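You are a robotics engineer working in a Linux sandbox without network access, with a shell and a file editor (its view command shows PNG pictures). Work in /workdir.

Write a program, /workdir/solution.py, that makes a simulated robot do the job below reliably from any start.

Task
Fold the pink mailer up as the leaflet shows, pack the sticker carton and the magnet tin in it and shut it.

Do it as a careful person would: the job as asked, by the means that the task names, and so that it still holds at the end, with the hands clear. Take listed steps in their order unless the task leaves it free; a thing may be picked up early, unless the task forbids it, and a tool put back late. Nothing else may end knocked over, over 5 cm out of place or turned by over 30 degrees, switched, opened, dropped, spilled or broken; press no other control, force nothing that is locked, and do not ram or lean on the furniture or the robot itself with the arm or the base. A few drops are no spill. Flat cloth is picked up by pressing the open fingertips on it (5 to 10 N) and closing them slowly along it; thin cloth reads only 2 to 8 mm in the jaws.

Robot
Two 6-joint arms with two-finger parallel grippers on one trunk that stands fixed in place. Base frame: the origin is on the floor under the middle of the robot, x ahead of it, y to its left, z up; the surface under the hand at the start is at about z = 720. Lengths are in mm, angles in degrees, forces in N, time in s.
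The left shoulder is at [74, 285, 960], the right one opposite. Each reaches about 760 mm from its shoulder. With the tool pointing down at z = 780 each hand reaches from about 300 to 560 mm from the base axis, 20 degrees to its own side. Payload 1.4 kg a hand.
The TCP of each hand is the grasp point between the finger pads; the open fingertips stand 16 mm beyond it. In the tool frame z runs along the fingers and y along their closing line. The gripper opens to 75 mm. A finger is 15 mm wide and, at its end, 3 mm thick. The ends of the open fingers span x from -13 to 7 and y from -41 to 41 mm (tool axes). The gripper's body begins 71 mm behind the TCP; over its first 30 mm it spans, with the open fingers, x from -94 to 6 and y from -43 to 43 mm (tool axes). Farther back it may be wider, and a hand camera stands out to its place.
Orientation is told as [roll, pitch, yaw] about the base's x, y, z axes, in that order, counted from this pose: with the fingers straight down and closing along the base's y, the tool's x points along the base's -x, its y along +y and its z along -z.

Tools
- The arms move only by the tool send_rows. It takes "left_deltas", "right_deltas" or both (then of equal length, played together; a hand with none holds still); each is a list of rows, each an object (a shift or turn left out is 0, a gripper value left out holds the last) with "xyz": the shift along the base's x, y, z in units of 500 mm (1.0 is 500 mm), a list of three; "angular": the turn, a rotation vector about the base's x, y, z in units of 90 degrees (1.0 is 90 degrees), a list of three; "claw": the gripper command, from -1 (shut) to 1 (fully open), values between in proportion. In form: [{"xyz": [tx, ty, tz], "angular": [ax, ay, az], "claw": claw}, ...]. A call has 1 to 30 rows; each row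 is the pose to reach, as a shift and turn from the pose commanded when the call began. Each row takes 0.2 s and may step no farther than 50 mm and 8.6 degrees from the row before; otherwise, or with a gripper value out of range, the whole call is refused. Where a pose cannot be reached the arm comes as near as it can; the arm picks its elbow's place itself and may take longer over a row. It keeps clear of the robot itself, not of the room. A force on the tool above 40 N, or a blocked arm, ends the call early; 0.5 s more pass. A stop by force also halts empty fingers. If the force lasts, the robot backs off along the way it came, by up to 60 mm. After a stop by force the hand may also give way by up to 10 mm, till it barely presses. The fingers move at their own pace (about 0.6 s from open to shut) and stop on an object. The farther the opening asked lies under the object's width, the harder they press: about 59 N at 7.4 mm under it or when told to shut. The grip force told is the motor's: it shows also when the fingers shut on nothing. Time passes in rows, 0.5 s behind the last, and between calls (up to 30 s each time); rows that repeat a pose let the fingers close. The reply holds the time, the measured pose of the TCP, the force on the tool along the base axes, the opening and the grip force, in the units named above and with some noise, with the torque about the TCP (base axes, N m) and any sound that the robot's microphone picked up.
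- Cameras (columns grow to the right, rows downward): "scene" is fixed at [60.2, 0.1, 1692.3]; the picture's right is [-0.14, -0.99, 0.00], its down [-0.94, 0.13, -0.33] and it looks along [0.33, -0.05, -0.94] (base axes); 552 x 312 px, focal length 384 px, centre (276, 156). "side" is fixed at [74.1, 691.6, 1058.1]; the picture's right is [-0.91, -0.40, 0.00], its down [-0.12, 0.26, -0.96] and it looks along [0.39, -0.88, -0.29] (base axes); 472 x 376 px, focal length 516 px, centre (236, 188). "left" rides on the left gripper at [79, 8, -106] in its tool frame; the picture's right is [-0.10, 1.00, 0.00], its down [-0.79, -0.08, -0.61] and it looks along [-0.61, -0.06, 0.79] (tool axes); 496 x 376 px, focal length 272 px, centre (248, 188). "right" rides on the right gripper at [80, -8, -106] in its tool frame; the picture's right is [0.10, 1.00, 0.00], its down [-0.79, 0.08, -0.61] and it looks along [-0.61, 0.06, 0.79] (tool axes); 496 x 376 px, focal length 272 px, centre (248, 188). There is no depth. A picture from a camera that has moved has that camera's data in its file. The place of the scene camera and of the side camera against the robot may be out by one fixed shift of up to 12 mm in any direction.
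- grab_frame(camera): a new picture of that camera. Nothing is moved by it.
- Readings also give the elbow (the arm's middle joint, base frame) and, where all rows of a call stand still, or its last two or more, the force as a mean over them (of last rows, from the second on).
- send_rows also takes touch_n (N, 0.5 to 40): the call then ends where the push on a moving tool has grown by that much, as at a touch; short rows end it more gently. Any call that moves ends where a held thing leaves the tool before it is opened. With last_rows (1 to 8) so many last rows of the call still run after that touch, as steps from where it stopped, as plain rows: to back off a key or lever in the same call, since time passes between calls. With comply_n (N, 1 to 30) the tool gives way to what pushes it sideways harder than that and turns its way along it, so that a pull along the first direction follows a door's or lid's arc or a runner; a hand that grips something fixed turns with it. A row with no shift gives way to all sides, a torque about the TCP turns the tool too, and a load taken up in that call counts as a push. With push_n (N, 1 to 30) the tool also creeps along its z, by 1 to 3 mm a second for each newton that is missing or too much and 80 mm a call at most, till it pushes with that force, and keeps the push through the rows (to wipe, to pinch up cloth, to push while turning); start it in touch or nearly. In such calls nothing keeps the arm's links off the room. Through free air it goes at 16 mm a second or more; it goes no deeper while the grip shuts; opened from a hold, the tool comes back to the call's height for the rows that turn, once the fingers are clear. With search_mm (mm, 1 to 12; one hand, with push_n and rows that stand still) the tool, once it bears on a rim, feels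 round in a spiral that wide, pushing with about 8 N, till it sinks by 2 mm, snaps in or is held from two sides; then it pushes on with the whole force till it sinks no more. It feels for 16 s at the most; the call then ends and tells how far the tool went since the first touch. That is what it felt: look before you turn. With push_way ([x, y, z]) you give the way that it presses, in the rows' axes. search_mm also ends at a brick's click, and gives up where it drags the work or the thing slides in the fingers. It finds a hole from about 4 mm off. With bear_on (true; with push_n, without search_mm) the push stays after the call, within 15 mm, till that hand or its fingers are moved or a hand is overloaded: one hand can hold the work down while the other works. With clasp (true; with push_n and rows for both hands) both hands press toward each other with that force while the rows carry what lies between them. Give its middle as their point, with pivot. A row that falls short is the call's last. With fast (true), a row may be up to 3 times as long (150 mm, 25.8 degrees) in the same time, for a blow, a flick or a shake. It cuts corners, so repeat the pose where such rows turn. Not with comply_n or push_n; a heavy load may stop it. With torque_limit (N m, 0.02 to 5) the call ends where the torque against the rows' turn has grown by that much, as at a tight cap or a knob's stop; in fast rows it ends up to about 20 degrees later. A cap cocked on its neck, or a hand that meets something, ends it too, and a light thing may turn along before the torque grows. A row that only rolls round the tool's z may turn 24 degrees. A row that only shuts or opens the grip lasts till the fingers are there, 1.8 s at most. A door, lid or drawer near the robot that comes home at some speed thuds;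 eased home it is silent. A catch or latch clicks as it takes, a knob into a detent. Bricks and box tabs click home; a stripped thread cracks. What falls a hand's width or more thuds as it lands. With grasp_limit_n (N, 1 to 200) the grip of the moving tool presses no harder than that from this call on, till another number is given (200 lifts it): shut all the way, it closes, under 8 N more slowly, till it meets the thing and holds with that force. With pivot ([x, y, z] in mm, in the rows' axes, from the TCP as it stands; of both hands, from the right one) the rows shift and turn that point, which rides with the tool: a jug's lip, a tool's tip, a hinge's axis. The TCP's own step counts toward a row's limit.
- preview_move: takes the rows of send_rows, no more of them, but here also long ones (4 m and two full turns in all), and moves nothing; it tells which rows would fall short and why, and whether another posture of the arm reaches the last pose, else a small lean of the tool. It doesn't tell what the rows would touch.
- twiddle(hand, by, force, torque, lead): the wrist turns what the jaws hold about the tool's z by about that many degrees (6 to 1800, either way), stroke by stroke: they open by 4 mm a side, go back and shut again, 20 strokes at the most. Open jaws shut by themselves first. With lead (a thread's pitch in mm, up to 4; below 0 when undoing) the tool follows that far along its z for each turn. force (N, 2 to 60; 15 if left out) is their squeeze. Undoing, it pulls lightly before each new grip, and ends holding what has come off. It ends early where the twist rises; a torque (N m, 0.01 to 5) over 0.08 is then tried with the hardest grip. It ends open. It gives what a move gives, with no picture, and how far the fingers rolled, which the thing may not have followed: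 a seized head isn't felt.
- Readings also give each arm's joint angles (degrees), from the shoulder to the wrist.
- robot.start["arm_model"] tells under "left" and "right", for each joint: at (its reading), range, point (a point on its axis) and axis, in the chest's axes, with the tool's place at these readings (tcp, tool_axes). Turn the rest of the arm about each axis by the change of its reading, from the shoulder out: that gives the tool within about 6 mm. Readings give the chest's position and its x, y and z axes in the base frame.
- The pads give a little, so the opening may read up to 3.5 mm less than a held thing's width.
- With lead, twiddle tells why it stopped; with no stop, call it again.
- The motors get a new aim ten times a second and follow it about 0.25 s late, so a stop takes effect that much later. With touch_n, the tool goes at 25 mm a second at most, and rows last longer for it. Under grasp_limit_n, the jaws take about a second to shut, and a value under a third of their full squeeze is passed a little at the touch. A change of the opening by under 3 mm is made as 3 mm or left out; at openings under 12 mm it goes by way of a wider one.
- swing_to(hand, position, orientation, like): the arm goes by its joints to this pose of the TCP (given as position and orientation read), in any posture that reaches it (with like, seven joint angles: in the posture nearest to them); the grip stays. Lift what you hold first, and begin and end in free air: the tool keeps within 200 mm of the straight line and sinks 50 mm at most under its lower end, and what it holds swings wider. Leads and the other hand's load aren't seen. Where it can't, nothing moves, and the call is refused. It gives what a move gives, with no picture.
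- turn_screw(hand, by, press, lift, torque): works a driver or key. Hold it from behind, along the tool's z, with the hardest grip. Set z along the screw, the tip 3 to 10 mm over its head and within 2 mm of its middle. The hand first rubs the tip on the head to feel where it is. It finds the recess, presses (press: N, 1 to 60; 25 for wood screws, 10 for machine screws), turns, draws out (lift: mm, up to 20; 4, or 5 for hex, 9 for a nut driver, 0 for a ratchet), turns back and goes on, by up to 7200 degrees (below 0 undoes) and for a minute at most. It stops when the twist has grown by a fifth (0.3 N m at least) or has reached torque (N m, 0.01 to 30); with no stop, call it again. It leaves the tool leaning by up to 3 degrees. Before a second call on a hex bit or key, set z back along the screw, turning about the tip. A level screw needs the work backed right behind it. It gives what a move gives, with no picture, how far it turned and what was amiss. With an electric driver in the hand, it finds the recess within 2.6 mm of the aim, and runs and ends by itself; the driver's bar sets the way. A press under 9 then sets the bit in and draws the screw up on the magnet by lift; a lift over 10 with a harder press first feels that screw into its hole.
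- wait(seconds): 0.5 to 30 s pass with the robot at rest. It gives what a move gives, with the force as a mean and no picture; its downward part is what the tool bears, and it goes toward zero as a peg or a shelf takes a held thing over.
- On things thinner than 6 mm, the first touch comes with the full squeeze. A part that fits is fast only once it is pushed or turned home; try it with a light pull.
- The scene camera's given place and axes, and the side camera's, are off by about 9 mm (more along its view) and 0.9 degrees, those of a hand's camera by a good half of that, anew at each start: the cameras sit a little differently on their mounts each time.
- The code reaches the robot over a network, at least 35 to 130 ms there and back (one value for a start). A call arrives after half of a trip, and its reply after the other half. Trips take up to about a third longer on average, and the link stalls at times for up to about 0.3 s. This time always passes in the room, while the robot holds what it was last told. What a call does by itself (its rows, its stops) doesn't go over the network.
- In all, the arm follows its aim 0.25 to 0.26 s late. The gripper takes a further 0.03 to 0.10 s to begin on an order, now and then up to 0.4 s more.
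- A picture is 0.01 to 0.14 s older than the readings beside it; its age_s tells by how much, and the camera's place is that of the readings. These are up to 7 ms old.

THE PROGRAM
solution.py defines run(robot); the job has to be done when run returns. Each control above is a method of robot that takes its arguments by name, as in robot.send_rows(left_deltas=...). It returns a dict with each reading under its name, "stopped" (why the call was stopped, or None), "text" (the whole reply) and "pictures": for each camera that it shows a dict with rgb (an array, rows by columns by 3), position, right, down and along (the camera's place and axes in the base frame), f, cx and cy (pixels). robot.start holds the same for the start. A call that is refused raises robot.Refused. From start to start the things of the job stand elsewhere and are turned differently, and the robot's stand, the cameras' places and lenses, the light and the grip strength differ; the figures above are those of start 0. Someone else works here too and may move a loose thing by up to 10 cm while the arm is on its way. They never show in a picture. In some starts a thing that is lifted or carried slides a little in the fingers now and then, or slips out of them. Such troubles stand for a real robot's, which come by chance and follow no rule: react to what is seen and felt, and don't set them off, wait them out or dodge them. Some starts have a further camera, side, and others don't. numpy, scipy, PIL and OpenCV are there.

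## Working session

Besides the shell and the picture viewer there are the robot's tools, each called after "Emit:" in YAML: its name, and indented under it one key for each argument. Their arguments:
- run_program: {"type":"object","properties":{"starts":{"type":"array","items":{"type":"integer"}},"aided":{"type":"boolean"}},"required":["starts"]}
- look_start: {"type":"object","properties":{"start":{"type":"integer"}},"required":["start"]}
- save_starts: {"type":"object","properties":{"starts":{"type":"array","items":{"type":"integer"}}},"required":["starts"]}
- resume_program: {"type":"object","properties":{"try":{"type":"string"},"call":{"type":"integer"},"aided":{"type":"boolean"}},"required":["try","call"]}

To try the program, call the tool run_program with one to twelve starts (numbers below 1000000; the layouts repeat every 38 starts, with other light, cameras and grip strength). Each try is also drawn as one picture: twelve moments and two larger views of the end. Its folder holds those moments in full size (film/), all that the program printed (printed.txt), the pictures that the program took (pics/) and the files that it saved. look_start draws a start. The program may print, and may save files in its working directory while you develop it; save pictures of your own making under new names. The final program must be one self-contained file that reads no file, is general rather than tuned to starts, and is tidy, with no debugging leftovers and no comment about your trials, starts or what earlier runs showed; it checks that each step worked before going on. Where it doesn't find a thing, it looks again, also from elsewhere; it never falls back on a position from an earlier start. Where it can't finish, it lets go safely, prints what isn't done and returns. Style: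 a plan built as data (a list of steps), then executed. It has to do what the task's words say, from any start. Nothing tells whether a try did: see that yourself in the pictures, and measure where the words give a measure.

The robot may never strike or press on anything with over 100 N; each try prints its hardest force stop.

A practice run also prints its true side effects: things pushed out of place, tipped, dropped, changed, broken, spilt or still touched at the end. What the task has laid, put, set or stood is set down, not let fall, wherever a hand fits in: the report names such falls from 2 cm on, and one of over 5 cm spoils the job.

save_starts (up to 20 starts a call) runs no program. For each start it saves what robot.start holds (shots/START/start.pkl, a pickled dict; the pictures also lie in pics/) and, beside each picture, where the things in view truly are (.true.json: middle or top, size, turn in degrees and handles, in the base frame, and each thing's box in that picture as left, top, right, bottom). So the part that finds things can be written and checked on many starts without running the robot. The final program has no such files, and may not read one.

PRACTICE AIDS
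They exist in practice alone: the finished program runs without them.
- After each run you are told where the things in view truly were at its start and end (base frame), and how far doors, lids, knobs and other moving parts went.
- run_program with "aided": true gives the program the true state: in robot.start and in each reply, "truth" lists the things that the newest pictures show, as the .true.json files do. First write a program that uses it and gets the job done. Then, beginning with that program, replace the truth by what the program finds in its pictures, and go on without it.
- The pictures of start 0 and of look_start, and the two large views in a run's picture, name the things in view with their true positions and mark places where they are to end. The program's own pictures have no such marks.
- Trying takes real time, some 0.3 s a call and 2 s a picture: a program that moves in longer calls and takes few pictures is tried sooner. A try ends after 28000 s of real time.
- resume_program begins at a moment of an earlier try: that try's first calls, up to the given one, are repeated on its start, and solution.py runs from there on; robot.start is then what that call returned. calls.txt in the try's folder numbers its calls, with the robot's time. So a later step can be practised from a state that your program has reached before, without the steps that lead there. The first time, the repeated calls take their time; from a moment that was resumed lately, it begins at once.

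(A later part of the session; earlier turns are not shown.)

```bash
cd /workdir && cat src/20_vision.py src/40_calibrate.py
```

```text
# ---------------------------------------------------------------- pictures

MAP_SCALE, MAP_ORIGIN = 4.0, np.array([-240.0, -140.0])


def panel_map():
    """A picture of the flat blank that holds each panel's number, from 1."""
    numbers = np.zeros((int(440 * MAP_SCALE), int(480 * MAP_SCALE)), np.uint8)
    outlines = [(n, panel[3]) for n, panel in enumerate(PANELS.values(), 1)] + [(0, slot) for slot in SLOTS]
    for number, outline in outlines:
        cv2.fillPoly(numbers, [np.round((outline - MAP_ORIGIN) * MAP_SCALE).astype(np.int32)], number)
    return numbers


PANEL_MAP = panel_map()


def panel_at(xy):
    cells = np.round((xy - MAP_ORIGIN) * MAP_SCALE)
    cells = np.clip(np.nan_to_num(cells), 0, np.array(PANEL_MAP.shape[::-1]) - 1).astype(int)
    return PANEL_MAP[cells[..., 1], cells[..., 0]]


def rim_points(spacing=4.0):
    """Points on the panels' outlines: panel index, place, outward normal, and whether the card is cut there."""
    rows = []
    for index, outline in [(n, panel[3]) for n, panel in enumerate(PANELS.values())] + [(0, slot) for slot in SLOTS]:
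        corners = np.array(outline, float)
        for a, b in zip(corners, np.roll(corners, -1, 0)):
            count = int(round(np.linalg.norm(b - a) / spacing))
            for point in a + (b - a) * (np.arange(count)[:, None] + 0.5) / max(count, 1):
                for normal in (unit([a[1] - b[1], b[0] - a[0]]) * sign for sign in (1, -1)):
                    if panel_at(point - 0.8 * normal) == index + 1 != panel_at(point + 0.8 * normal):
                        rows.append((index, *point, 0, *normal, 0, panel_at(point + 0.8 * normal) == 0))
    rows = np.array(rows)
    return rows[:, 0].astype(int), rows[:, 1:4], rows[:, 4:7], rows[:, 7] > 0


RIM_PANEL, RIM_POINT, RIM_NORMAL, RIM_CUT = rim_points()


class Picture:
    """A picture with its camera, whose frame has x to the right, y down and z along the view."""

    def __init__(self, shot, level=None):
        self.rgb = np.asarray(shot["rgb"], np.float32)
        axes = np.column_stack([shot["right"], shot["down"], shot["along"]])
        self.camera = frame(Rotation.from_matrix(axes).as_matrix(), shot["position"])
        self.focal, self.centre = shot["f"], np.array([shot["cx"], shot["cy"]]) - 0.5
        self.pink = self.rgb @ np.float32([1, -2, 1])
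        self.soft = cv2.GaussianBlur(self.rgb, (0, 0), 1)
        self.pinkness = self.soft @ np.float32([1, -2, 1]) / (self.soft.sum(2) + 60)
        self.level = np.percentile(self.pinkness, 98.5) - 0.055 if level is None else level
        self.free = np.ones(self.pink.shape, np.float32)
        self.slack = (0.15, 0.7)

    @property
    def eye(self):
        return self.camera[:3, 3]

    def project(self, points, camera=None):
        local = apply(inverse(self.camera if camera is None else camera), points)
        return self.centre + self.focal * local[..., :2] / np.maximum(local[..., 2:], 1.0)

    def ray(self, pixel, camera=None):
        offset = (np.asarray(pixel, float) - self.centre) / self.focal
        rotation = (self.camera if camera is None else camera)[:3, :3]
        return np.concatenate([offset, np.ones_like(offset[..., :1])], -1) @ rotation.T

    def on_level(self, pixel, z):
        return to_level(self.eye, self.ray(pixel), z)

    def evidence(self):
        """1 where the mailer shows, -1 where the table or the room's floor does, 0 elsewhere."""
        pink = self.pinkness > self.level
        tinted = self.soft @ np.float32([1, 0, -1]) > 0.07 * self.soft.sum(2)
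        return self.free * (pink.astype(np.float32) - (tinted & ~pink))

    def covered(self, outlines):
        mask = np.zeros(self.pink.shape, np.uint8)
        for outline in outlines:
            cv2.fillPoly(mask, [np.clip(self.project(outline) * 8, -3e4, 3e4).astype(np.int32)], 1, shift=3)
        return mask


def to_level(eye, rays, z):
    return eye + rays * (z - eye[2]) / np.minimum(rays[..., 2:], -1e-3)


def sample(image, pixels):
    pixels = np.clip(pixels, -50, 5000).astype(np.float32)
    if pixels.ndim == 2:
        return sample(image, pixels[:, None])[:, 0]
    return cv2.remap(image, pixels[..., 0], pixels[..., 1], cv2.INTER_LINEAR, borderValue=0)


def from_above(picture, image, middle, cells, cell, z=TABLE_Z):
    """An image redrawn as a map of a level, with x along its rows and so many cells to each side of a middle."""
    x, y = np.meshgrid(*[middle[k] + np.arange(-cells, cells + 1) * cell for k in (0, 1)])
    return sample(image, picture.project(np.stack([x, y, np.full_like(x, z)], -1)))


def search_mailer(picture, mailer, reach, turns, cell=4.0):
    """The mailer at the place within a reach, and the turn, that fits a picture best."""
    half, spare = int(330 / cell), int(reach / cell)
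    middle = mailer.place[:3, 3]
    evidence = from_above(picture, picture.evidence(), middle, half + spare, cell, TABLE_Z + CARD / 2)
    best = (-np.inf, None)
    for yaw in yaw_of(mailer.place) + np.asarray(turns):
        shape = np.zeros((2 * half + 1,) * 2, np.float32)
        for outline in mailer.but(place=on_table(*middle[:2], yaw)).outlines():
            shadow = to_level(picture.eye, outline - picture.eye, TABLE_Z + CARD / 2) - middle
            cv2.fillPoly(shape, [np.clip(8 * (shadow[:, :2] / cell + half), -3e4, 3e4).astype(np.int32)], 1, shift=3)
        pattern = 1.5 * shape - 0.5 * cv2.dilate(shape, np.ones((9, 9)))
        _, score, _, corner = cv2.minMaxLoc(cv2.matchTemplate(evidence, pattern, cv2.TM_CCORR))
        if score > best[0]:
            best = (score, on_table(*(middle[:2] + (np.array(corner) - spare) * cell), yaw))
    return mailer.but(place=best[1])


def scan_creases(pictures, mailer, choices):
    """The mailer with the best of some choices of angles, by how it covers what is pink."""
    evidences = [picture.evidence() for picture in pictures]

    def score(angles):
        outlines = mailer.but(angles).outlines()
        return sum(cv2.sumElems(evidence * picture.covered(outlines))[0] for picture, evidence in zip(pictures, evidences))

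    return mailer.but(max(choices, key=score))


def find_steps(picture, pixels, normals, radius):
    """Along each normal, how far off the pink ends and how sharply (0 where it can't be seen)."""
    if not len(pixels):
        return np.zeros(0), np.zeros(0)
    steps = np.arange(-radius - 2.5, radius + 3, 0.5)
    lines = pixels[:, None] + steps[None, :, None] * normals[:, None]
    profile = sample(picture.pink, lines)
    along = normals[:, None, ::-1] * [1, -1]
    profile = (profile + sample(picture.pink, lines + along) + sample(picture.pink, lines - along)) / 3
    kernel = np.float32([[0.5, 1, 1, 0.7, 0, -0.7, -1, -1, -0.5]]) / 3.2
    drop = cv2.filter2D(profile, -1, kernel)
    drop[cv2.erode(sample(picture.free, lines), np.ones((1, 9))) < 0.99] = 0
    weighted = drop * (1 - 0.3 * (steps / (radius + 2.5)) ** 2)
    peak = np.argmax(weighted[:, 4:-4], 1) + 4
    a, b, c = (drop[np.arange(len(peak)), peak + k] for k in (-1, 0, 1))
    offset = steps[peak] + 0.25 * np.clip((a - c) / np.minimum(a - 2 * b + c, -1e-3), -2, 2)
    return offset, np.where((b >= a) & (b >= c) & (a > 0) & (c > 0), b, 0)


def nearest_card(frames, eye, rays):
    """How many ray lengths from an eye each ray first meets the mailer."""
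    nearest = np.full(len(rays), np.inf)
    for number, f in enumerate(frames, 1):
        origin, ways = apply(inverse(f), eye), rays @ f[:3, :3]
        lengths = (CARD * (origin[2] > 0) - origin[2]) / np.where(np.abs(ways[:, 2]) < 1e-9, 1e-9, ways[:, 2])
        hit = (lengths > 0) & (panel_at(origin[:2] + lengths[:, None] * ways[:, :2]) == number)
        nearest = np.where(hit, np.minimum(nearest, lengths), nearest)
    return nearest


def placed(frames, panels, points):
    return np.einsum("nij,nj->ni", frames[panels, :3, :3], points) + frames[panels, :3, 3]


def visible_rim(picture, camera, frames):
    """The rim points at which a picture should show the end of the pink: panel, point, pixel, outward normal."""
    eye = camera[:3, 3]
    upper = np.array([apply(inverse(f), eye)[2] > 0 for f in frames])[RIM_PANEL]
    points = RIM_POINT + np.outer(upper, CARD * UP)
    spots = placed(frames, RIM_PANEL, points)
    pixels = picture.project(spots, camera)

    def moved(step):
        return picture.project(placed(frames, RIM_PANEL, points + step), camera) - pixels

    normals = moved(np.cross(UP, RIM_NORMAL))[:, ::-1] * [1, -1]
    normals /= np.linalg.norm(normals, axis=1, keepdims=True) + 1e-9
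    breadth = (moved(-20 * RIM_NORMAL) * normals).sum(1)
    normals *= -np.sign(breadth)[:, None]
    cut_shows = RIM_CUT & ((moved(np.outer(1 - 2 * upper, CARD * UP)) * normals).sum(1) > 1.3)
    clear = np.isinf(nearest_card(frames, eye, picture.ray(pixels + 2.5 * normals, camera)))
    seen = nearest_card(frames, eye, spots - eye) > 1 - 4 / np.linalg.norm(spots - eye, axis=1)
    keep = seen & (clear | cut_shows) & (np.abs(breadth) > 3) & (sample(picture.free, pixels) > 0.99)
    keep &= (spots - eye) @ camera[:3, 2] > 30
    return RIM_PANEL[keep], points[keep], pixels[keep], normals[keep]


class Fit:
    """The mailer fitted to the pink's edges in some pictures, from a guess and how far that may be off."""

    def __init__(self, pictures, guess, slack=(8.0, 3.0), loose=None, radii=(8, 6, 4, 3, 2)):
        self.pictures, self.guess, self.loose = pictures, guess, loose or {}
        self.spread = np.concatenate([(slack[0], slack[0], slack[1]), list(self.loose.values())]
                                     + [np.repeat(picture.slack, 3) for picture in pictures])
        x = np.zeros(len(self.spread))
        for radius in radii:
            self.match(x, radius)
            result = least_squares(self.misfit, x, loss="cauchy", f_scale=max(0.7, radius / 4), max_nfev=5)
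            x = result.x
        self.mailer, self.cameras = self.state(x)
        self.doubt = dict(zip(["x", "y", "yaw", *self.loose],
                              2 * self.spread * np.sqrt(np.diag(np.linalg.pinv(result.jac.T @ result.jac)))))
        fitting = np.concatenate([mark[0] for mark in self.marks])[np.abs(result.fun[:-len(x)]) < 1.2]
        self.found = np.bincount(fitting, minlength=len(NAMES))

    def state(self, x):
        values = x * self.spread
        angles = {name: self.guess.angles[name] + value for name, value in zip(self.loose, values[3:])}
        twists = values[3 + len(self.loose):].reshape(-1, 6)
        return (self.guess.but(angles, self.guess.place @ twist([0, 0, values[2], *values[:2], 0])),
                [picture.camera @ twist(t) for picture, t in zip(self.pictures, twists)])

    def match(self, x, radius):
        mailer, cameras = self.state(x)
        frames = np.array(list(mailer.frames().values()))
        self.marks, self.expected = [], np.zeros(len(NAMES), int)
        for picture, camera in zip(self.pictures, cameras):
            panels, points, pixels, normals = visible_rim(picture, camera, frames)
            self.expected += np.bincount(panels, minlength=len(NAMES))
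            offset, strength = find_steps(picture, pixels, normals, radius)
            good = strength > max(6.0, 0.25 * np.percentile(np.append(strength, 0), 95))
            self.marks.append((panels[good], points[good], (pixels + offset[:, None] * normals)[good], normals[good]))

    def misfit(self, x):
        mailer, cameras = self.state(x)
        frames = np.array(list(mailer.frames().values()))
        errors = [((picture.project(placed(frames, panels, points), camera) - pixels) * normals).sum(1)
                  for picture, camera, (panels, points, pixels, normals) in zip(self.pictures, cameras, self.marks)]
        return np.concatenate(errors + [0.5 * x])

    def share(self, names=NAMES):
        """How much of the edges that should show of some panels was found."""
        indices = [NAMES.index(name) for name in names]
        return self.found[indices].sum() / (self.expected[indices].sum() + 3)


# A finger's sections, from its tip back: tool z, least and most tool x, thickness.
FINGER = np.array([(16, -5, 6.5, 2.5), (-4, -22, 6.5, 5), (-24, -38, 6.5, 12), (-40, -56, 6.5, 20), (-60, -92, 6.5, 28)])
GRIPPER_BODY = np.array([(x, y, z) for x in (-94, 7) for y in (-65, 65) for z in (-60, -72)], float)


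def finger_section(section, side, width):
    z, x0, x1, thick = section
    return [(x, side * (width / 2 + y), z) for x in (x0, x1) for y in (0, thick)]


def hide_gripper(picture, tool, width, margin):
    """Marks the part of a picture that a gripper covers as not free."""
    parts = [GRIPPER_BODY] + [np.array(finger_section(a, side, width) + finger_section(b, side, width))
                              for a, b in zip(FINGER, FINGER[1:]) for side in (-1, 1)]
    covered = np.zeros(picture.free.shape, np.uint8)
    for part in parts:
        corners = np.clip(picture.project(apply(tool, part)), -2000, 2000)
        cv2.fillConvexPoly(covered, cv2.convexHull(corners.astype(np.int32)), 1)
    picture.free[cv2.dilate(covered, np.ones((2 * margin + 1,) * 2)) > 0] = 0


def hide_balls(picture, balls):
    ring = np.column_stack([np.cos(np.arange(12) * np.pi / 6), np.sin(np.arange(12) * np.pi / 6)])
    outlines = []
    for ball in balls:
        if (ball[:3] - picture.eye) @ picture.camera[:3, 2] > 1.5 * ball[3]:
            across = np.linalg.svd((ball[:3] - picture.eye)[None])[2][1:]
            outlines.append(ball[:3] + (ball[3] + 3) * ring @ across)
    picture.free[picture.covered(outlines) > 0] = 0


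FINGERTIP_MARK = np.array([5.3, 39.7, 16.0])


def find_fingertips(picture, tool):
    """The pixels of the two open fingers' foremost points, or None."""
    grey = cv2.GaussianBlur(picture.rgb.max(2), (0, 0), 0.7)
    found = []
    for side in (-1, 1):
        u, v = np.round(picture.project(apply(tool, FINGERTIP_MARK * [1, side, 1]))).astype(int)
        patch = cv2.resize(grey[v - 35:v + 60, u - 45:u + 45], None, fx=4, fy=4, interpolation=cv2.INTER_LINEAR)
        dark, light = np.percentile(patch[-60:], 15), np.percentile(patch[:120], 30)
        _, labels, stats, _ = cv2.connectedComponentsWithStats((patch < (dark + light) / 2).astype(np.uint8))
        if light < 1.6 * dark or len(stats) < 2:
            return None
        rows, columns = np.nonzero(labels == 1 + np.argmax(stats[1:, cv2.CC_STAT_AREA]))
        top = rows < rows.min() + 8
        if rows.min() < 8 or np.ptp(columns[top]) > 45:
            return None
        found.append(np.array([u - 45 + columns[top].mean() / 4 - 0.375, v - 35 + rows.min() / 4 - 0.5]))
    return np.array(found)

# ---------------------------------------------------------------- calibration

BLANK_MIDDLE = np.array([0.0, 60.0, CARD])
PARKED = {"left": tool_at(np.array([290.0, 380.0, 930.0]), -UP, (-1, 0, 0)),
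          "right": tool_at(np.array([290.0, -380.0, 930.0]), -UP, (-1, 0, 0))}


def viewpoints(arm, target):
    """Poses of different lean and roll from which the hand's camera looks at a point."""
    heading = np.degrees(np.arctan2(target[1] - 300 * arm.side, target[0] - 60))
    poses = []
    for lean, sway, roll in ((10, 0, 0), (5, 20, 55), (25, 20, -10), (25, -20, 10), (5, -20, -55)):
        for extra in range(0, 40, 5):
            rotation = spin(2, heading) @ spin(1, -lean - extra) @ spin(0, sway) @ TOOL_DOWN @ spin(2, roll)
            camera = target - rotation @ unit([-0.33, 0, 0.94]) * (270 + extra)
            pose = frame(rotation, camera - rotation @ arm.mount[:3, 3])
            if arm.margin(pose) > 10 and pose[0, 3] > 240:
                poses.append(pose)
                break
    return poses


def fit_arms(rig, views, tips, place):
    """Fits joint offsets, camera mounts and the blank's place to outline and fingertip sightings."""
    mounts = {name: arm.mount for name, arm in rig.arms.items()}
    spread = np.array([0.35, 0.35, 0.4, 2.5, 2.5, 2.5, 0.35, 0.35, 0.35, 4, 4, 4, 4, 4, 2.5])
    marks = FINGERTIP_MARK * [[1, -1, 1], [1, 1, 1]]

    def adopt(x):
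        for k, (name, arm) in enumerate(rig.arms.items()):
            part = x[15 * k:15 * k + 15] * spread
            arm.offsets, arm.mount, arm.shift = part[:6], mounts[name] @ twist(part[6:12]), np.zeros(3)
            usual = shifted(PARKED[name], (30, -180 * arm.side, 0))
            arm.shift = part[12:] - (arm.as_true(usual) - usual)[:3, 3]
        return place @ twist([0, 0, x[30], x[31], x[32], 0])

    def misfit(x):
        blank = adopt(x)
        errors = [x[:30]]
        for name, reading, picture, points, pixels in views:
            camera = rig.arms[name].as_true(reading) @ rig.arms[name].mount
            errors.append((picture.project(apply(blank, points), camera) - pixels).ravel() / 1.5)
        for name, (picture, pixels) in tips.items():
            errors.append((picture.project(marks, rig.arms[name].mount) - pixels).ravel() / 0.5)
        return np.concatenate(errors)

    result = least_squares(misfit, least_squares(misfit, np.zeros(33)).x, loss="soft_l1")
    return adopt(result.x), float(np.sqrt(np.mean(result.fun ** 2)))


def sight_blank(picture, guess):
    """The camera's place from which the flat blank looks as in a picture, or None; it may be some degrees off."""
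    picture.slack = (4.0, 20.0)
    rough = search_mailer(picture, guess, 70, np.arange(-9, 10, 3))
    fits = []
    for start, radii in ((rough, (16, 12, 8, 5, 3, 2)), (rough, (28, 20, 12, 8, 5, 3, 2)), (guess, (28, 20, 12, 8, 5, 3, 2))):
        fits.append(Fit([picture], start, (8.0, 3.0), radii=radii))
        if fits[-1].share() > 0.6:
            break
    fit = max(fits, key=Fit.share)
    return fit if fit.share() > 0.5 and fit.found.sum() > 75 else None


def pink_level(fit):
    """The pinkness halfway between the fitted blank and what lies round it."""
    picture = fit.pictures[0]
    picture.camera = fit.cameras[0]
    inside = picture.covered(fit.mailer.outlines())
    around = cv2.dilate(inside, np.ones((25, 25))) - inside
    return np.mean([np.median(picture.pinkness[mask * picture.free > 0]) for mask in (inside, around)])


def calibrate(rig, guess):
    """Looks at the flat blank from several sides with each hand, and so learns the arms and the cameras."""
    views, tips = [], {}
    for name, arm in rig.arms.items():
        sightings = []
        for pose in viewpoints(arm, apply(guess.place, BLANK_MIDDLE)):
            rig.travel(name, [pose], FULL_WIDTH)
            picture = rig.look(name)
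            hide_gripper(picture, arm.pose, arm.width, 18)
            sightings.append(find_fingertips(picture, arm.pose))
            fit = sight_blank(picture, guess)
            if fit is not None:
                points = fit.marks[0][1][np.linspace(0, len(fit.marks[0][1]) - 1, 12).astype(int)]
                views.append((name, arm.reading, picture, points,
                              picture.project(apply(fit.mailer.place, points), fit.cameras[0])))
                rig.levels[name] = pink_level(fit)
        sightings = [pixels for pixels in sightings if pixels is not None]
        if sum(view[0] == name for view in views) < 3 or not sightings:
            raise Trouble(f"the {name} camera does not make out the blank")
        tips[name] = (picture, np.median(sightings, 0))
        rig.travel(name, [PARKED[name]], FULL_WIDTH)
    place, misfit = fit_arms(rig, views, tips, guess.place)
    print("calibrated", len(views), round(misfit, 2))
    picture = rig.look("scene")
    picture.slack, told = (0.9, 10.0), picture.camera
    fit = Fit([picture], Mailer(place), (0.1, 0.03), radii=(12, 8, 5, 3, 2))
    rig.scene_fix = fit.cameras[0] @ inverse(told) @ rig.scene_fix
    rig.levels["scene"] = pink_level(fit)
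    print("scene", fit.share(), rig.levels)
    return Mailer(place)
```

```bash
cd /workdir && cat src/50_job.py src/60_folding.py dev/harness.py dev/e11.py dev/e13.py dev/e14.py dev/build.sh
```

```text
# ---------------------------------------------------------------- keeping track and keeping clear

BEAM_X, BEAM_TOP = 160.0, 875.0
CARD_GRID = np.array([(x, y, CARD / 2) for x in np.arange(-216, 217, 12.0) for y in np.arange(-114, 280, 12.0)])
CARD_PANEL = np.concatenate([panel_at(CARD_GRID[:, :2]).astype(int) - 1, RIM_PANEL[::3]])
CARD_GRID = np.vstack([CARD_GRID, RIM_POINT[::3] + CARD / 2 * UP])[CARD_PANEL >= 0]
CARD_PANEL = CARD_PANEL[CARD_PANEL >= 0]


def card_points(mailer):
    return placed(np.array(list(mailer.frames().values())), CARD_PANEL, CARD_GRID)


def gap(balls, others):
    return (cdist(balls[:, :3], others[:, :3]) - balls[:, 3:] - others[:, 3]).min()


def beam_gap(balls):
    hand = balls[:len(HAND_BALLS) + 2 * len(FINGER_BALLS)]
    return (np.hypot(np.maximum(hand[:, 0] - BEAM_X, 0), np.maximum(hand[:, 2] - BEAM_TOP, 0)) - hand[:, 3]).min()


def other(hand):
    return HANDS[1 - HANDS.index(hand)]


class Job:
    """The robot and what it knows of the things on the table."""

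    def __init__(self, robot):
        self.rig = Rig(robot)
        self.arms = self.rig.arms
        self.mailer = None

    def obstacles(self):
        if self.mailer is None:
            return np.zeros((1, 4))
        return np.pad(card_points(self.mailer), ((0, 0), (0, 1)), constant_values=3)

    def room(self, hand, pose, width, obstacles):
        balls = self.arms[hand].balls(pose, width)
        return min(gap(balls, obstacles), beam_gap(balls) + 10, (balls[:, 2] - balls[:, 3]).min() - TABLE_Z)

    def route(self, hand, goal, width):
        """The shortest of some ways by the joints to a pose that keeps clear of everything."""
        arm = self.arms[hand]
        obstacles = np.vstack([self.obstacles(), self.arms[other(hand)].balls()])
        start, width = arm.aim, max(width, arm.opening)
        needed = min(20, self.room(hand, start, width, obstacles) - 2, self.room(hand, goal, width, obstacles) - 2)

        def ways_out(pose):
            shifts = [(0, 0, 70), (0, 0, 150), (-30, 0, 220), -80 * pose[:3, 2], (0, 110 * arm.side, 60), (-60, 60 * arm.side, 60)]
            return [[]] + [[via] for via in (shifted(pose, shift) for shift in shifts) if arm.margin(via) > 0]

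        def length(poses):
            return sum(np.linalg.norm(b[:3, 3] - a[:3, 3]) + 20 for a, b in zip([start] + poses, poses))

        routes = [first + middle + last + [goal] for first in ways_out(start) for last in ways_out(goal)
                  for middle in ([], [shifted(PARKED[hand], (0, 0, 60))])]
        best = (-np.inf, None)
        for poses in sorted(routes, key=length):
            joints = [arm.joints_for(pose) for pose in [start] + poses]
            least = np.inf
            for q in (a + share * (b - a) for a, b in zip(joints, joints[1:]) for share in np.arange(1, 13) / 12):
                least = min(least, self.room(hand, arm.at_joints(q), width, obstacles))
                if least < best[0]:
                    break
            if least >= needed:
                return poses
            if least > best[0]:
                best = (least, poses)
        print("tight route", hand, best[0], needed)
        return best[1]

    def go(self, hand, pose, width=None):
        """Takes a hand through free air to a pose."""
        arm = self.arms[hand]
        width = arm.opening if width is None else width
        if arm.margin(pose) < -3:
            raise Trouble(f"the {hand} hand cannot reach")
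        if np.any(np.array(apart(arm.aim, pose)) > 0.5) or width != arm.opening:
            if self.rig.travel(hand, self.route(hand, pose, width), width):
                raise Trouble(f"the {hand} hand met something on its way")

    def watch(self, hand, target=None):
        """Takes a hand to where its camera looks at the mailer from its own side."""
        arm = self.arms[hand]
        target = apply(self.mailer.place, (0, 15, 40)) if target is None else target
        obstacles = np.vstack([self.obstacles(), self.arms[other(hand)].balls()])
        for distance in range(340, 560, 25):
            for ahead in (0.15, 0.4, -0.1, 0.7):
                pose = tool_at(target, (ahead, -0.75 * arm.side, -1), np.array([-1.0, 0.3 * arm.side, 0]))
                eye = target - distance * pose[:3, :3] @ unit([-0.35, 0, 0.94])
                pose = shifted(pose, eye - apply(pose, arm.mount[:3, 3]))
                if arm.margin(pose) > 5 and self.room(hand, pose, FULL_WIDTH, obstacles) > 45:
                    return self.go(hand, pose)
        return self.go(hand, PARKED[hand])

    def track(self, cameras=("scene", "left", "right"), choices=None, loose=None):
        """Looks at the mailer, and takes over its place and the best of some choices of angles."""
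        for hand in HANDS:
            if hand in cameras:
                self.watch(hand)
        pictures = [self.rig.look(name) for name in cameras]
        loose = {name: 3.0 for name, angle in self.mailer.angles.items() if angle} | (loose or {})
        fits = []
        for reach, turns in ((0, None), (40, np.arange(-15, 16, 3)), (140, np.arange(-60, 61, 4))):
            guess = search_mailer(pictures[0], self.mailer, reach, turns) if reach else self.mailer
            for group in choices or []:
                guess = scan_creases(pictures, guess, group)
            fits.append(Fit(pictures, guess, loose=loose))
            if fits[-1].share() > 0.7:
                break
        fit = max(fits, key=Fit.share)
        self.mailer = fit.mailer
        return fit

# ---------------------------------------------------------------- ways to fold

def polar(angle, radius=1.0):
    return radius * np.array([np.cos(np.radians(angle)), np.sin(np.radians(angle)), 0.0])


def crease_frame(mailer, name, along=0.0):
    """A frame on a crease: x into the unfolded flap, y the way it folds; along shifts it by the blank's x or y."""
    parent, hinge, way, _ = PANELS[name]
    x = np.array([*way, 0.0])
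    spot = np.array([*hinge, CARD / 2]) + along * np.abs(x[[1, 0, 2]])
    return mailer.frames()[parent] @ frame(np.column_stack([x, UP, np.cross(x, UP)]), spot)


def fold_tool(crease, tip, lean):
    """The tool across a level crease, camera toward the robot, leaning out over the flap by an angle."""
    axis = crease[:3, 2]
    return tool_at(apply(crease, tip), -crease[:3, :3] @ polar(90 - lean), -axis * np.sign(axis[0]))


def press(job, hand, pose, force, width=0.0):
    """Sets the fingertips down and keeps them pressed there."""
    arm = job.arms[hand]
    job.go(hand, shifted(pose, 45 * UP), width)
    job.rig.move({hand: [shifted(pose, 10 * UP)]})
    job.rig.settle({hand: shifted(pose, 10 * UP)})
    drift = (arm.aim[:3, 3] - arm.pose[:3, 3]) * (1, 1, 0)
    job.rig.move({hand: [shifted(pose, drift - 4 * UP), shifted(arm.pressing(pose, -force * UP), drift)]}, step=6)


def lift_off(job, hand, rise=50.0):
    arm = job.arms[hand]
    job.rig.move({hand: [arm.pose, shifted(arm.pose, rise * UP)]}, step=20)


def rock_up(job, hand, name, reach, along=0.0, lean=30.0):
    """Raises a flat flap: one finger stands beside its crease, the other takes its edge, and the hand rocks."""
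    arm, crease = job.arms[hand], crease_frame(job.mailer, name, along)

    def rocked(angle, width):
        inner = np.array([reach - width + 4 * (width == FULL_WIDTH), -CARD / 2, 0])
        return fold_tool(crease, inner + polar(angle, width / 2), -angle)

    press(job, hand, rocked(-2, FULL_WIDTH), 22, FULL_WIDTH)
    strokes = [(-2, 67), (-2, 67), (-2, 67), (0.2 * lean, 67), (0.4 * lean, 64), (0.6 * lean, 64), (0.8 * lean, 61), (lean, 61)]
    job.rig.move({hand: [(arm.pressing(rocked(angle, width), -22 * UP), width) for angle, width in strokes]},
                 step=6, swing=4, hold=1)
    print('   rocked',truth_angles(job.rig.robot)[40:],job.rig.robot.last[hand+'_grip_force'],arm.width)
    job.rig.move({hand: [(arm.pressing(rocked(lean, 68), -8 * UP), FULL_WIDTH)]}, hold=2)
    job.rig.move({hand: [shifted(arm.pose, crease[:3, :3] @ (8, 25, 0)), shifted(arm.pose, crease[:3, :3] @ (8, 70, 0))]})


def sweep(job, hand, crease, radius, end, tool, most=22.0):
    """Pushes a flap round its crease with the fingertips, leading them by the force that it takes."""
    arm = job.arms[hand]
    for _ in range(16):
        x, y, _ = apply(inverse(crease), arm.tip)
        angle = (np.degrees(np.arctan2(y, x)) + 60) % 360 - 60
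        force = max(0.0, arm.push() @ crease[:3, :3] @ polar(angle + 90))
        print('   sweep %.0f r %.0f f %.1f rad %.1f'%(angle,np.hypot(x,y),force,-arm.push()@crease[:3,:3]@polar(angle)),' '.join(w for w in truth_angles(job.rig.robot).split() if not w.endswith(('=0','=-0'))))
        if angle > end - 2 or force > most:
            break
        goal = min(angle + 18, end + 2)
        job.rig.move({hand: [arm.pressing(tool(polar(a, radius(a)), a), (force + 0.5) * crease[:3, :3] @ polar(a + 90))
                             for a in np.linspace(angle, goal, 4)[1:]]}, step=8)
    return angle

# ================================================================ DEV HARNESS
import pickle, os, time, traceback
np.set_printoptions(suppress=True, linewidth=200, precision=1)
class Spy:
    def __init__(s, robot, n=0):
        s._r=robot; s.start=robot.start; s.n=n; s.log=[]; s.Refused=robot.Refused; s.truth=None; s.last=robot.start; s.verbose=False
    def __getattr__(s,name):
        f=getattr(s._r,name)
        def call(**k):
            r=f(**k); s.n+=1
            if 'truth' in r: s.truth=r['truth']
            if 'time_s' in r: s.last=r
            s.log.append((s.n,name,k,r))
            if r.get('stopped'): print('   [%d] stopped: %s'%(s.n,r['stopped']))
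            if 'time_s' in r:
                extra=[l for l in r['text'].split('\n') if not l.startswith(('time_s','left_','right_','chest','left joints','right joints','stopped','stops so far'))]
                if extra: print('   [%d]'%s.n,extra)
            return r
        return call
def truth_angles(spy):
    T={t['name'].replace('pink mailer','').strip():t for t in (spy.truth or [])}
    sh=lambda n:''.join(w[0] for w in n.split())
    m=T.get('')
    return (f"box {m['centre']} yaw {m['yaw']} tilt {m['tilt']} " if m else '')+' '.join(f"{sh(n)}={t['now']:.0f}" for n,t in sorted(T.items()) if 'now' in t)
def _reg():
    import sys,types
    m=types.ModuleType('<run_path>'); m.__dict__.update(globals()); sys.modules['<run_path>']=m
def checkpoint(spy,state,tag):
    _reg()
    rig=state.rig if hasattr(state,'rig') else state['rig']
    r=rig.robot; rig.robot=None
    pickle.dump((spy.n,state),open(f'ck_{spy.n:04d}.pkl','wb')); rig.robot=r
    print(f'== checkpoint {spy.n} {tag} t={spy.last["time_s"]}')
def restore(robot,path):
    _reg()
    n,state=pickle.load(open('/workdir/runs/'+path,'rb')); spy=Spy(robot,n)
    (state.rig if hasattr(state,'rig') else state['rig']).robot=spy
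    return spy,state
def st(rig,box,h,tag=''):
    a=rig.arms[h]; I=inverse(box)
    print(f'[{rig.robot.n}]',tag,h,'tip',apply(I,a.tip),'aim',apply(I,apply(a.aim,TIP)),'F',I[:3,:3]@a.force,'w',a.width)
def snap(rig,tag='',cams=('scene',)):
    for c in cams: rig.robot.grab_frame(camera=c)
    print(f'[{rig.robot.n}]',tag,truth_angles(rig.robot))
def tr(spy):
    T={t['name'].replace('pink mailer','').strip():t for t in (spy.truth or [])}
    sh=lambda n:''.join(w[0] for w in n.split())
    return {sh(n):t['now'] for n,t in T.items() if 'now' in t}
KLOG=[]
_take=Rig.take
_send=Rig.send
def _send2(self,rows,options):
    r=_send(self,rows,options); rep=self.robot.last
    for h,a in self.arms.items(): KLOG.append((h,a.command.copy(),a.reading.copy(),np.array(rep[h+'_ft_force']),np.array(rep[h+'_torque']),np.array(rep[h+'_joint angles']),h in rows))
    return r
Rig.send=_send2
def spring(a):
    qc=arm_joints(a.side,a.command); q=arm_joints(a.side,a.reading)
    tip=apply(arm_links(a.side,q)[-1],TIP)
    J=np.array([apply(arm_links(a.side,q+.01*s)[-1],TIP)-tip for s in np.eye(6)])/np.radians(.01)
    tau=np.radians(qc-q)*JOINT_STIFFNESS; W=1/np.array([4,5,4,1,.7,.5])
    return np.linalg.lstsq(J*W[:,None],tau*W,rcond=None)[0]
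def report(job,fit=None,tag=''):
    m=job.mailer; sh=lambda n:''.join(w[0] for w in n.split()) if ' ' in n else n
    print(f'[{job.rig.robot.n}]',tag,'seen',m.place[:2,3],round(yaw_of(m.place),1),' '.join(f'{sh(n)}={a:.0f}' for n,a in m.angles.items() if a),'' if fit is None else f'share {fit.share():.2f} n {fit.found.sum()}')
    print('     true',' '.join(w for w in truth_angles(job.rig.robot).split() if not w.endswith(('=0','=-0'))))
def overlay(fit,name):
    ims=[]
    for p,c,mk in zip(fit.pictures,fit.cameras,fit.marks):
        im=cv2.resize((p.rgb*(0.6+0.4*p.free[...,None]))[:,:,::-1].astype(np.uint8),None,fx=2,fy=2,interpolation=cv2.INTER_CUBIC)
        for o in fit.mailer.outlines(): cv2.polylines(im,[np.clip(2*p.project(o,c)+.5,-5e3,5e3).astype(np.int32)],True,(255,80,0),1)
        for px in mk[2]: cv2.circle(im,tuple((2*px+.5).astype(int).tolist()),1,(0,255,0),-1)
        u,v=np.clip(2*p.project(apply(fit.mailer.place,(0,20,40)),c),(300,300),np.array(im.shape[1::-1])-300).astype(int)
        ims.append(im[v-300:v+300,u-300:u+300])
    cv2.imwrite(name+'.png',np.hstack(ims))
def nz(spy): return ' '.join(w for w in truth_angles(spy).split() if not w.endswith(('=0','=-0')))
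def lean_pose(arm,tip):
    best=None
    out=unit([tip[0]-60,tip[1]-300*arm.side,0])
    for o in range(0,36,5):
        T=tool_at(tip,-UP+np.tan(np.radians(o))*out+np.array([0,-.2*arm.side,0]),np.array([-1,.5*arm.side,0]))
        sc=min(arm.margin(T),18)-o*.05
        if best is None or sc>best[0]: best=(sc,T)
    return best[1]
def drag(job,goal):
    rig=job.rig; box=job.mailer.place
    mid=between(box,goal,.5); pts={}
    for h,a in rig.arms.items():
        for d in range(190,60,-10):
            p=apply(inverse(mid),mid[:3,3]+(0,d*a.side,0))+(0,15,0)
            if all(panel_at(p[:2]+o)>0 for o in np.array([(0,0),(14,0),(-14,0),(0,14),(0,-14)])): break
        pts[h]=p
    P=lambda h,s: lean_pose(rig.arms[h],apply(between(box,goal,s),pts[h]))
    ends={h:(P(h,0),P(h,1)) for h in HANDS}
    Q=lambda h,s: shifted(between(*ends[h],s),apply(between(box,goal,s),pts[h])-apply(between(*ends[h],s),TIP))
    for h in HANDS: job.go(h,shifted(Q(h,0),(0,0,50)),0)
    rig.move({h:[shifted(Q(h,0),(0,0,14))] for h in HANDS})
    rig.move({h:[a.pressing(Q(h,0),(0,0,-6))] for h,a in rig.arms.items()},step=7)
    rig.move({h:[a.pressing(Q(h,s),(0,0,-6)) for s in np.linspace(0,1,7)[1:]] for h,a in rig.arms.items()},step=12)
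    err={h:(apply(goal,pts[h])-a.tip)*[1,1,0] for h,a in rig.arms.items()}
    rig.move({h:[shifted(a.aim,err[h])] for h,a in rig.arms.items()},step=10)
    rig.move({h:[a.pose,shifted(a.pose,(0,0,50))] for h,a in rig.arms.items()})
    job.mailer=job.mailer.but(place=goal); print('drag',pts,yaw_of(goal))
    report(job,job.track(('scene',)))
def start(robot):
    spy=Spy(robot); job=Job(spy); rig=job.rig
    for h in HANDS: job.go(h,PARKED[h])
    p=rig.look('scene'); g=Fit([p],search_mailer(p,Mailer(on_table(400,-50,0)),330,np.arange(0,360,5),6),radii=(5,3,2)).mailer
    job.mailer=calibrate(rig,g); report(job)
    checkpoint(spy,job,'cal'); return spy,job
def run(robot):
    spy,job=start(robot); rig=job.rig
    for k in range(5):
        e=-yaw_of(job.mailer.place)
        if abs(e)<3: break
        drag(job,on_table(420,-20,-e+np.clip(e*1.15,-50,50)))
    fit=job.track(); report(job,fit); overlay(fit,'o1'); box=job.mailer.place
    checkpoint(spy,job,'yaw0')
    r=rig.arms['right']; I=inverse(box); R=box[:3,:3]
    def F(a,z,t,w,X=-35):
        c=np.array([0,-np.cos(np.radians(t)),np.sin(np.radians(t))]); p=np.array([0,-np.sin(np.radians(t)),-np.cos(np.radians(t))])
        return box@tool_at(np.array([X,-56.5+a,z])+c*w/2,p,np.array([-1.,0,0]))
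    def s(tag=''):
        T=I@r.pose; y=T[:3,1]*np.sign(T[1,1]); m=apply(T,TIP)
        print(tag,'A',(m+y*r.width/2)[1:],'B',(m-y*r.width/2)[1:],'w',r.width,'g',spy.last['right_grip_force'],'F',(I[:3,:3]@spring(r))[1:],'fw',tr(spy).get('fw'),truth_angles(spy)[:32])
    job.go('left',PARKED['left'])
    job.go('right',F(11,50,-2,75),75); rig.move({'right':[F(11,12,-2,75)]}); rig.settle({'right':F(11,12,-2,75)}); spy.grab_frame(camera='scene')
    rig.move({'right':[F(11,-3,-2,75),r.pressing(F(11,0,-2,75),(0,0,-12))]},step=6); s('down')
    rig.move({'right':[(r.pressing(F(11,0,-2,70),(0,0,-12)),0)]},hold=4,grasp_limit_n=10); s('shut')
    w=r.width
    for t in (-2,4,8,12,16,24,32,40):
        rig.move({'right':[(r.pressing(F(9,0,t,w),(0,0,-22)),0)]},step=6,swing=4); s(t)
    spy.grab_frame(camera='side');spy.grab_frame(camera='scene')
    rig.move({'right':[(r.pressing(F(9,0,40,w),(0,0,-8)),75)]},hold=2); s('open')
    rig.move({'right':[(F(9,40,40,w),75)]},hold=2,grasp_limit_n=200); s('up')
def fold_front(job):
    rig=job.rig; r=rig.arms['right']; m=job.mailer
    hold=crease_frame(m,'back',-25); c=crease_frame(m,'front',-25)
    press(job,'left',fold_tool(hold,(-34,-1.3,0),28),28)
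    T=lambda p,a=0: fold_tool(c,p,35)
    job.go('right',T((75,40,0)),0); rig.move({'right':[T((75,10,0))]}); rig.move({'right':[T((70,0,0)),T((48,0,0))]},step=7)
    sweep(job,'right',c,lambda a:np.interp(a,(0,30,60),(52,49,45)),163,T)
    rig.move({'right':[T(polar(a,45)) for a in (150,130,110,90,70)]+[T((40,70,0))]},step=12)
    lift_off(job,'left')
def run(robot):
    spy,job=restore(robot,'026_start19/ck_0086.pkl'); rig=job.rig
    fold_front(job)
    fit=job.track(choices=[[{'front':a} for a in range(0,120,6)]]); report(job,fit); overlay(fit,'o1')
    checkpoint(spy,job,'front')
    job.go('right',PARKED['right'])
    rock_up(job,'left','tuck',52.7,-25)
    fit=job.track(('scene',),choices=[[{'tuck':a} for a in range(0,40,6)]]); report(job,fit)
    checkpoint(spy,job,'tuck')
    m=job.mailer; hold=crease_frame(m,'front',-25); c=crease_frame(m,'back',-25); l=rig.arms['left']
    press(job,'right',fold_tool(hold,(-44,-1.3,0),18),28)
    T=lambda p,a=0: fold_tool(c,p,45)
    job.go('left',T((240,40,0)),0); rig.move({'left':[T((240,10,0))]}); rig.move({'left':[T((234,0,0)),T((205,0,0))]},step=7)
    for rr,a,f in ((200,10,.5),(190,30,.8),(180,52,1),(160,58,1.3),(110,63,2),(60,66,3.5),(45,66,4.5)):
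        rig.move({'left':[l.pressing(T(polar(a,rr)),c[:3,:3]@(polar(a+90,f)-polar(a,.6*f)))]},step=12); print(rr,a,apply(inverse(c),l.tip),tr(spy))  if 0 else print(rr,a,apply(inverse(c),l.tip),' '.join(w for w in truth_angles(spy).split() if not w.endswith(('=0','=-0'))))
        spy.grab_frame(camera='side')
    checkpoint(spy,job,'under')
    sweep(job,'left',c,lambda a:45,163,T,16); spy.grab_frame(camera='side')
    rig.move({'left':[T(polar(a,45)) for a in (150,130,110,90,70)]+[T((70,30,0)),T((130,30,0)),T((190,60,0))]},step=12)
    lift_off(job,'right',90); snap(rig)
def run(robot):
    spy,job=restore(robot,'027_start19/ck_0144.pkl'); rig=job.rig
    m=job.mailer; c=crease_frame(m,'back',-25); l=rig.arms['left']
    T=lambda p,a=0: fold_tool(c,p,45)
    rig.move({'left':[T((60,60,0)),T((100,50,0)),T((80,10,0))]},step=15); snap(rig)
    rig.move({'left':[T((72,0,0)),T((48,0,0))]},step=7)
    sweep(job,'left',c,lambda a:np.interp(a,(0,30,60),(52,49,45)),150,T,14); spy.grab_frame(camera='side')
    rig.move({'left':[T(polar(a,45)) for a in (130,110,90,70)]+[T((70,30,0)),T((130,30,0))]},step=12); snap(rig)
    rig.move({'left':[T((230,30,0)),T((230,90,0))]})
    lift_off(job,'right',90); snap(rig)
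    t=tr(spy); job.mailer=m.but({'back':t['bw'],'lid':t['l'],'tuck':t.get('tf',0),'left front ear':-36,'right front ear':-36})
    fit=job.track(loose={n:10 for n in NAMES if 'ear' in n}); report(job,fit); overlay(fit,'o1'); checkpoint(spy,job,'back')
#!/bin/bash
# build.sh [experiment file]: dev build ; no argument: final build
cd /workdir
if [ -n "$1" ]; then cat src/*.py dev/harness.py $1 > solution.py; else cat src/*.py > solution.py; fi
python3 -c "import ast;ast.parse(open('solution.py').read())"
```

```bash
cd /workdir && ls runs/028_start19 runs/028_start19/film runs/028_start19/pics | head -80; ls v | head -100; cat shots/19/pics/*scene*.true.json | head -c 6000
```

```text
runs/028_start19:
calls.txt
ck_0170.pkl
film
film.png
o1.png
pics
printed.txt
solution.py

runs/028_start19/film:
00_125s.png
01_131s.png
02_147s.png
03_156s.png
04_164s.png
05_184s.png
06_195s.png
07_216s.png
08_228s.png
09_238s.png
10_247s.png
11_247s.png

runs/028_start19/pics:
178_side.json
178_side.png
180_scene.json
180_scene.png
195_side.json
195_side.png
197_scene.json
197_scene.png
200_scene.json
200_scene.png
203_scene.json
203_scene.png
204_left.json
204_left.png
205_right.json
205_right.png
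a.png
all0.png
all1.png
all2.png
all3.png
b0.png
b1.png
b2.png
b3.png
b4.png
b5.png
m.png
m2.png
s0_left.png
s0_right.png
s0_scene.png
s0_side.png
t1.py
t2.py
{"time_s": 0.0, "things": [{"name": "pink mailer", "centre": [436.0, -38.0, 721.0], "size": [186.0, 113.0, 3.0], "yaw": -84.0, "tilt": 0, "foot_top_z": [720.0, 723.0], "box": [236, 171, 302, 231]}, {"name": "sticker carton", "centre": [576.0, 327.0, 728.0], "size": [75.0, 48.0, 17.0], "yaw": -65.0, "tilt": 0, "foot_top_z": [720.0, 737.0], "box": [212, 95, 236, 114]}, {"name": "pink mailer inside", "top": [440.0, -37.0, 723.0], "size": [142.0, 86.0], "yaw": -84.0}, {"name": "magnet tin", "centre": [585.0, -243.0, 728.0], "size": [54.0, 54.0, 17.0], "yaw": -157.0, "tilt": 0, "foot_top_z": [720.0, 737.0], "box": [337, 202, 355, 219]}, {"name": "pink mailer left front ear", "centre": [339.0, 67.0, 721.0], "handles": [[340.0, 87.0, 721.0]], "moves": "turns", "axis": [0.99, 0.11, 0.0], "pivot": [339.0, 42.0, 721.0], "now": -0.0, "shut_open": [90.0, 0.0], "box": [217, 189, 236, 210]}, {"name": "pink mailer left inner wall", "centre": [415.0, 149.0, 721.0], "handles": [[412.0, 170.0, 721.0]], "moves": "turns", "axis": [0.99, 0.11, 0.0], "pivot": [418.0, 120.0, 721.0], "now": 0.0, "shut_open": [90.0, 0.0], "box": [210, 152, 242, 184]}, {"name": "pink mailer left wall top", "centre": [418.0, 117.0, 721.0], "moves": "turns", "axis": [0.99, 0.11, 0.0], "pivot": [419.0, 114.0, 721.0], "now": 0.0, "shut_open": [90.0, 0.0], "box": [222, 161, 243, 185]}, {"name": "pink mailer left outer wall", "centre": [422.0, 85.0, 721.0], "moves": "turns", "axis": [0.99, 0.11, 0.0], "pivot": [425.0, 55.0, 721.0], "now": -0.0, "shut_open": [90.0, 0.0], "box": [222, 161, 257, 196]}, {"name": "pink mailer front wall", "centre": [351.0, -47.0, 721.0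], "moves": "turns", "axis": [-0.11, 0.99, 0.0], "pivot": [380.0, -44.0, 721.0], "now": -0.0, "shut_open": [90.0, 0.0], "box": [225, 197, 280, 245]}, {"name": "pink mailer left back ear", "centre": [507.0, 86.0, 721.0], "handles": [[501.0, 105.0, 721.0]], "moves": "turns", "axis": [0.99, 0.11, 0.0], "pivot": [512.0, 61.0, 721.0], "now": 0.0, "shut_open": [90.0, 0.0], "box": [248, 154, 268, 171]}, {"name": "pink mailer back wall", "centre": [521.0, -28.0, 721.0], "moves": "turns", "axis": [0.11, -0.99, 0.0], "pivot": [492.0, -31.0, 721.0], "now": -0.0, "shut_open": [90.0, 0.0], "box": [258, 159, 312, 203]}, {"name": "pink mailer left lid wing", "centre": [594.0, 85.0, 721.0], "handles": [[604.0, 106.0, 721.0]], "moves": "turns", "axis": [0.99, 0.11, 0.0], "pivot": [594.0, 63.0, 721.0], "now": 0.0, "shut_open": [90.0, 0.0], "box": [267, 134, 289, 159]}, {"name": "pink mailer right front ear", "centre": [365.0, -161.0, 721.0], "handles": [[371.0, -180.0, 721.0]], "moves": "turns", "axis": [-0.99, -0.11, 0.0], "pivot": [360.0, -137.0, 721.0], "now": 0.0, "shut_open": [90.0, 0.0], "box": [269, 231, 291, 251]}, {"name": "pink mailer right outer wall", "centre": [450.0, -160.0, 721.0], "moves": "turns", "axis": [-0.99, -0.11, 0.0], "pivot": [446.0, -130.0, 721.0], "now": -0.0, "shut_open": [90.0, 0.0], "box": [281, 204, 317, 242]}, {"name": "pink mailer right inner wall", "centre": [457.0, -225.0, 721.0], "handles": [[459.0, -246.0, 721.0]], "moves": "turns", "axis": [-0.99, -0.11, 0.0], "pivot": [454.0, -196.0, 721.0], "now": 0.0, "shut_open": [90.0, 0.0], "box": [298, 216, 331, 253]}, {"name": "pink mailer lid", "centre": [605.0, -19.0, 721.0], "moves": "turns", "axis": [0.11, -0.99, 0.0], "pivot": [551.0, -25.0, 721.0], "now": 0.0, "shut_open": [90.0, 0.0], "box": [271, 137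, 329, 188]}]}
```

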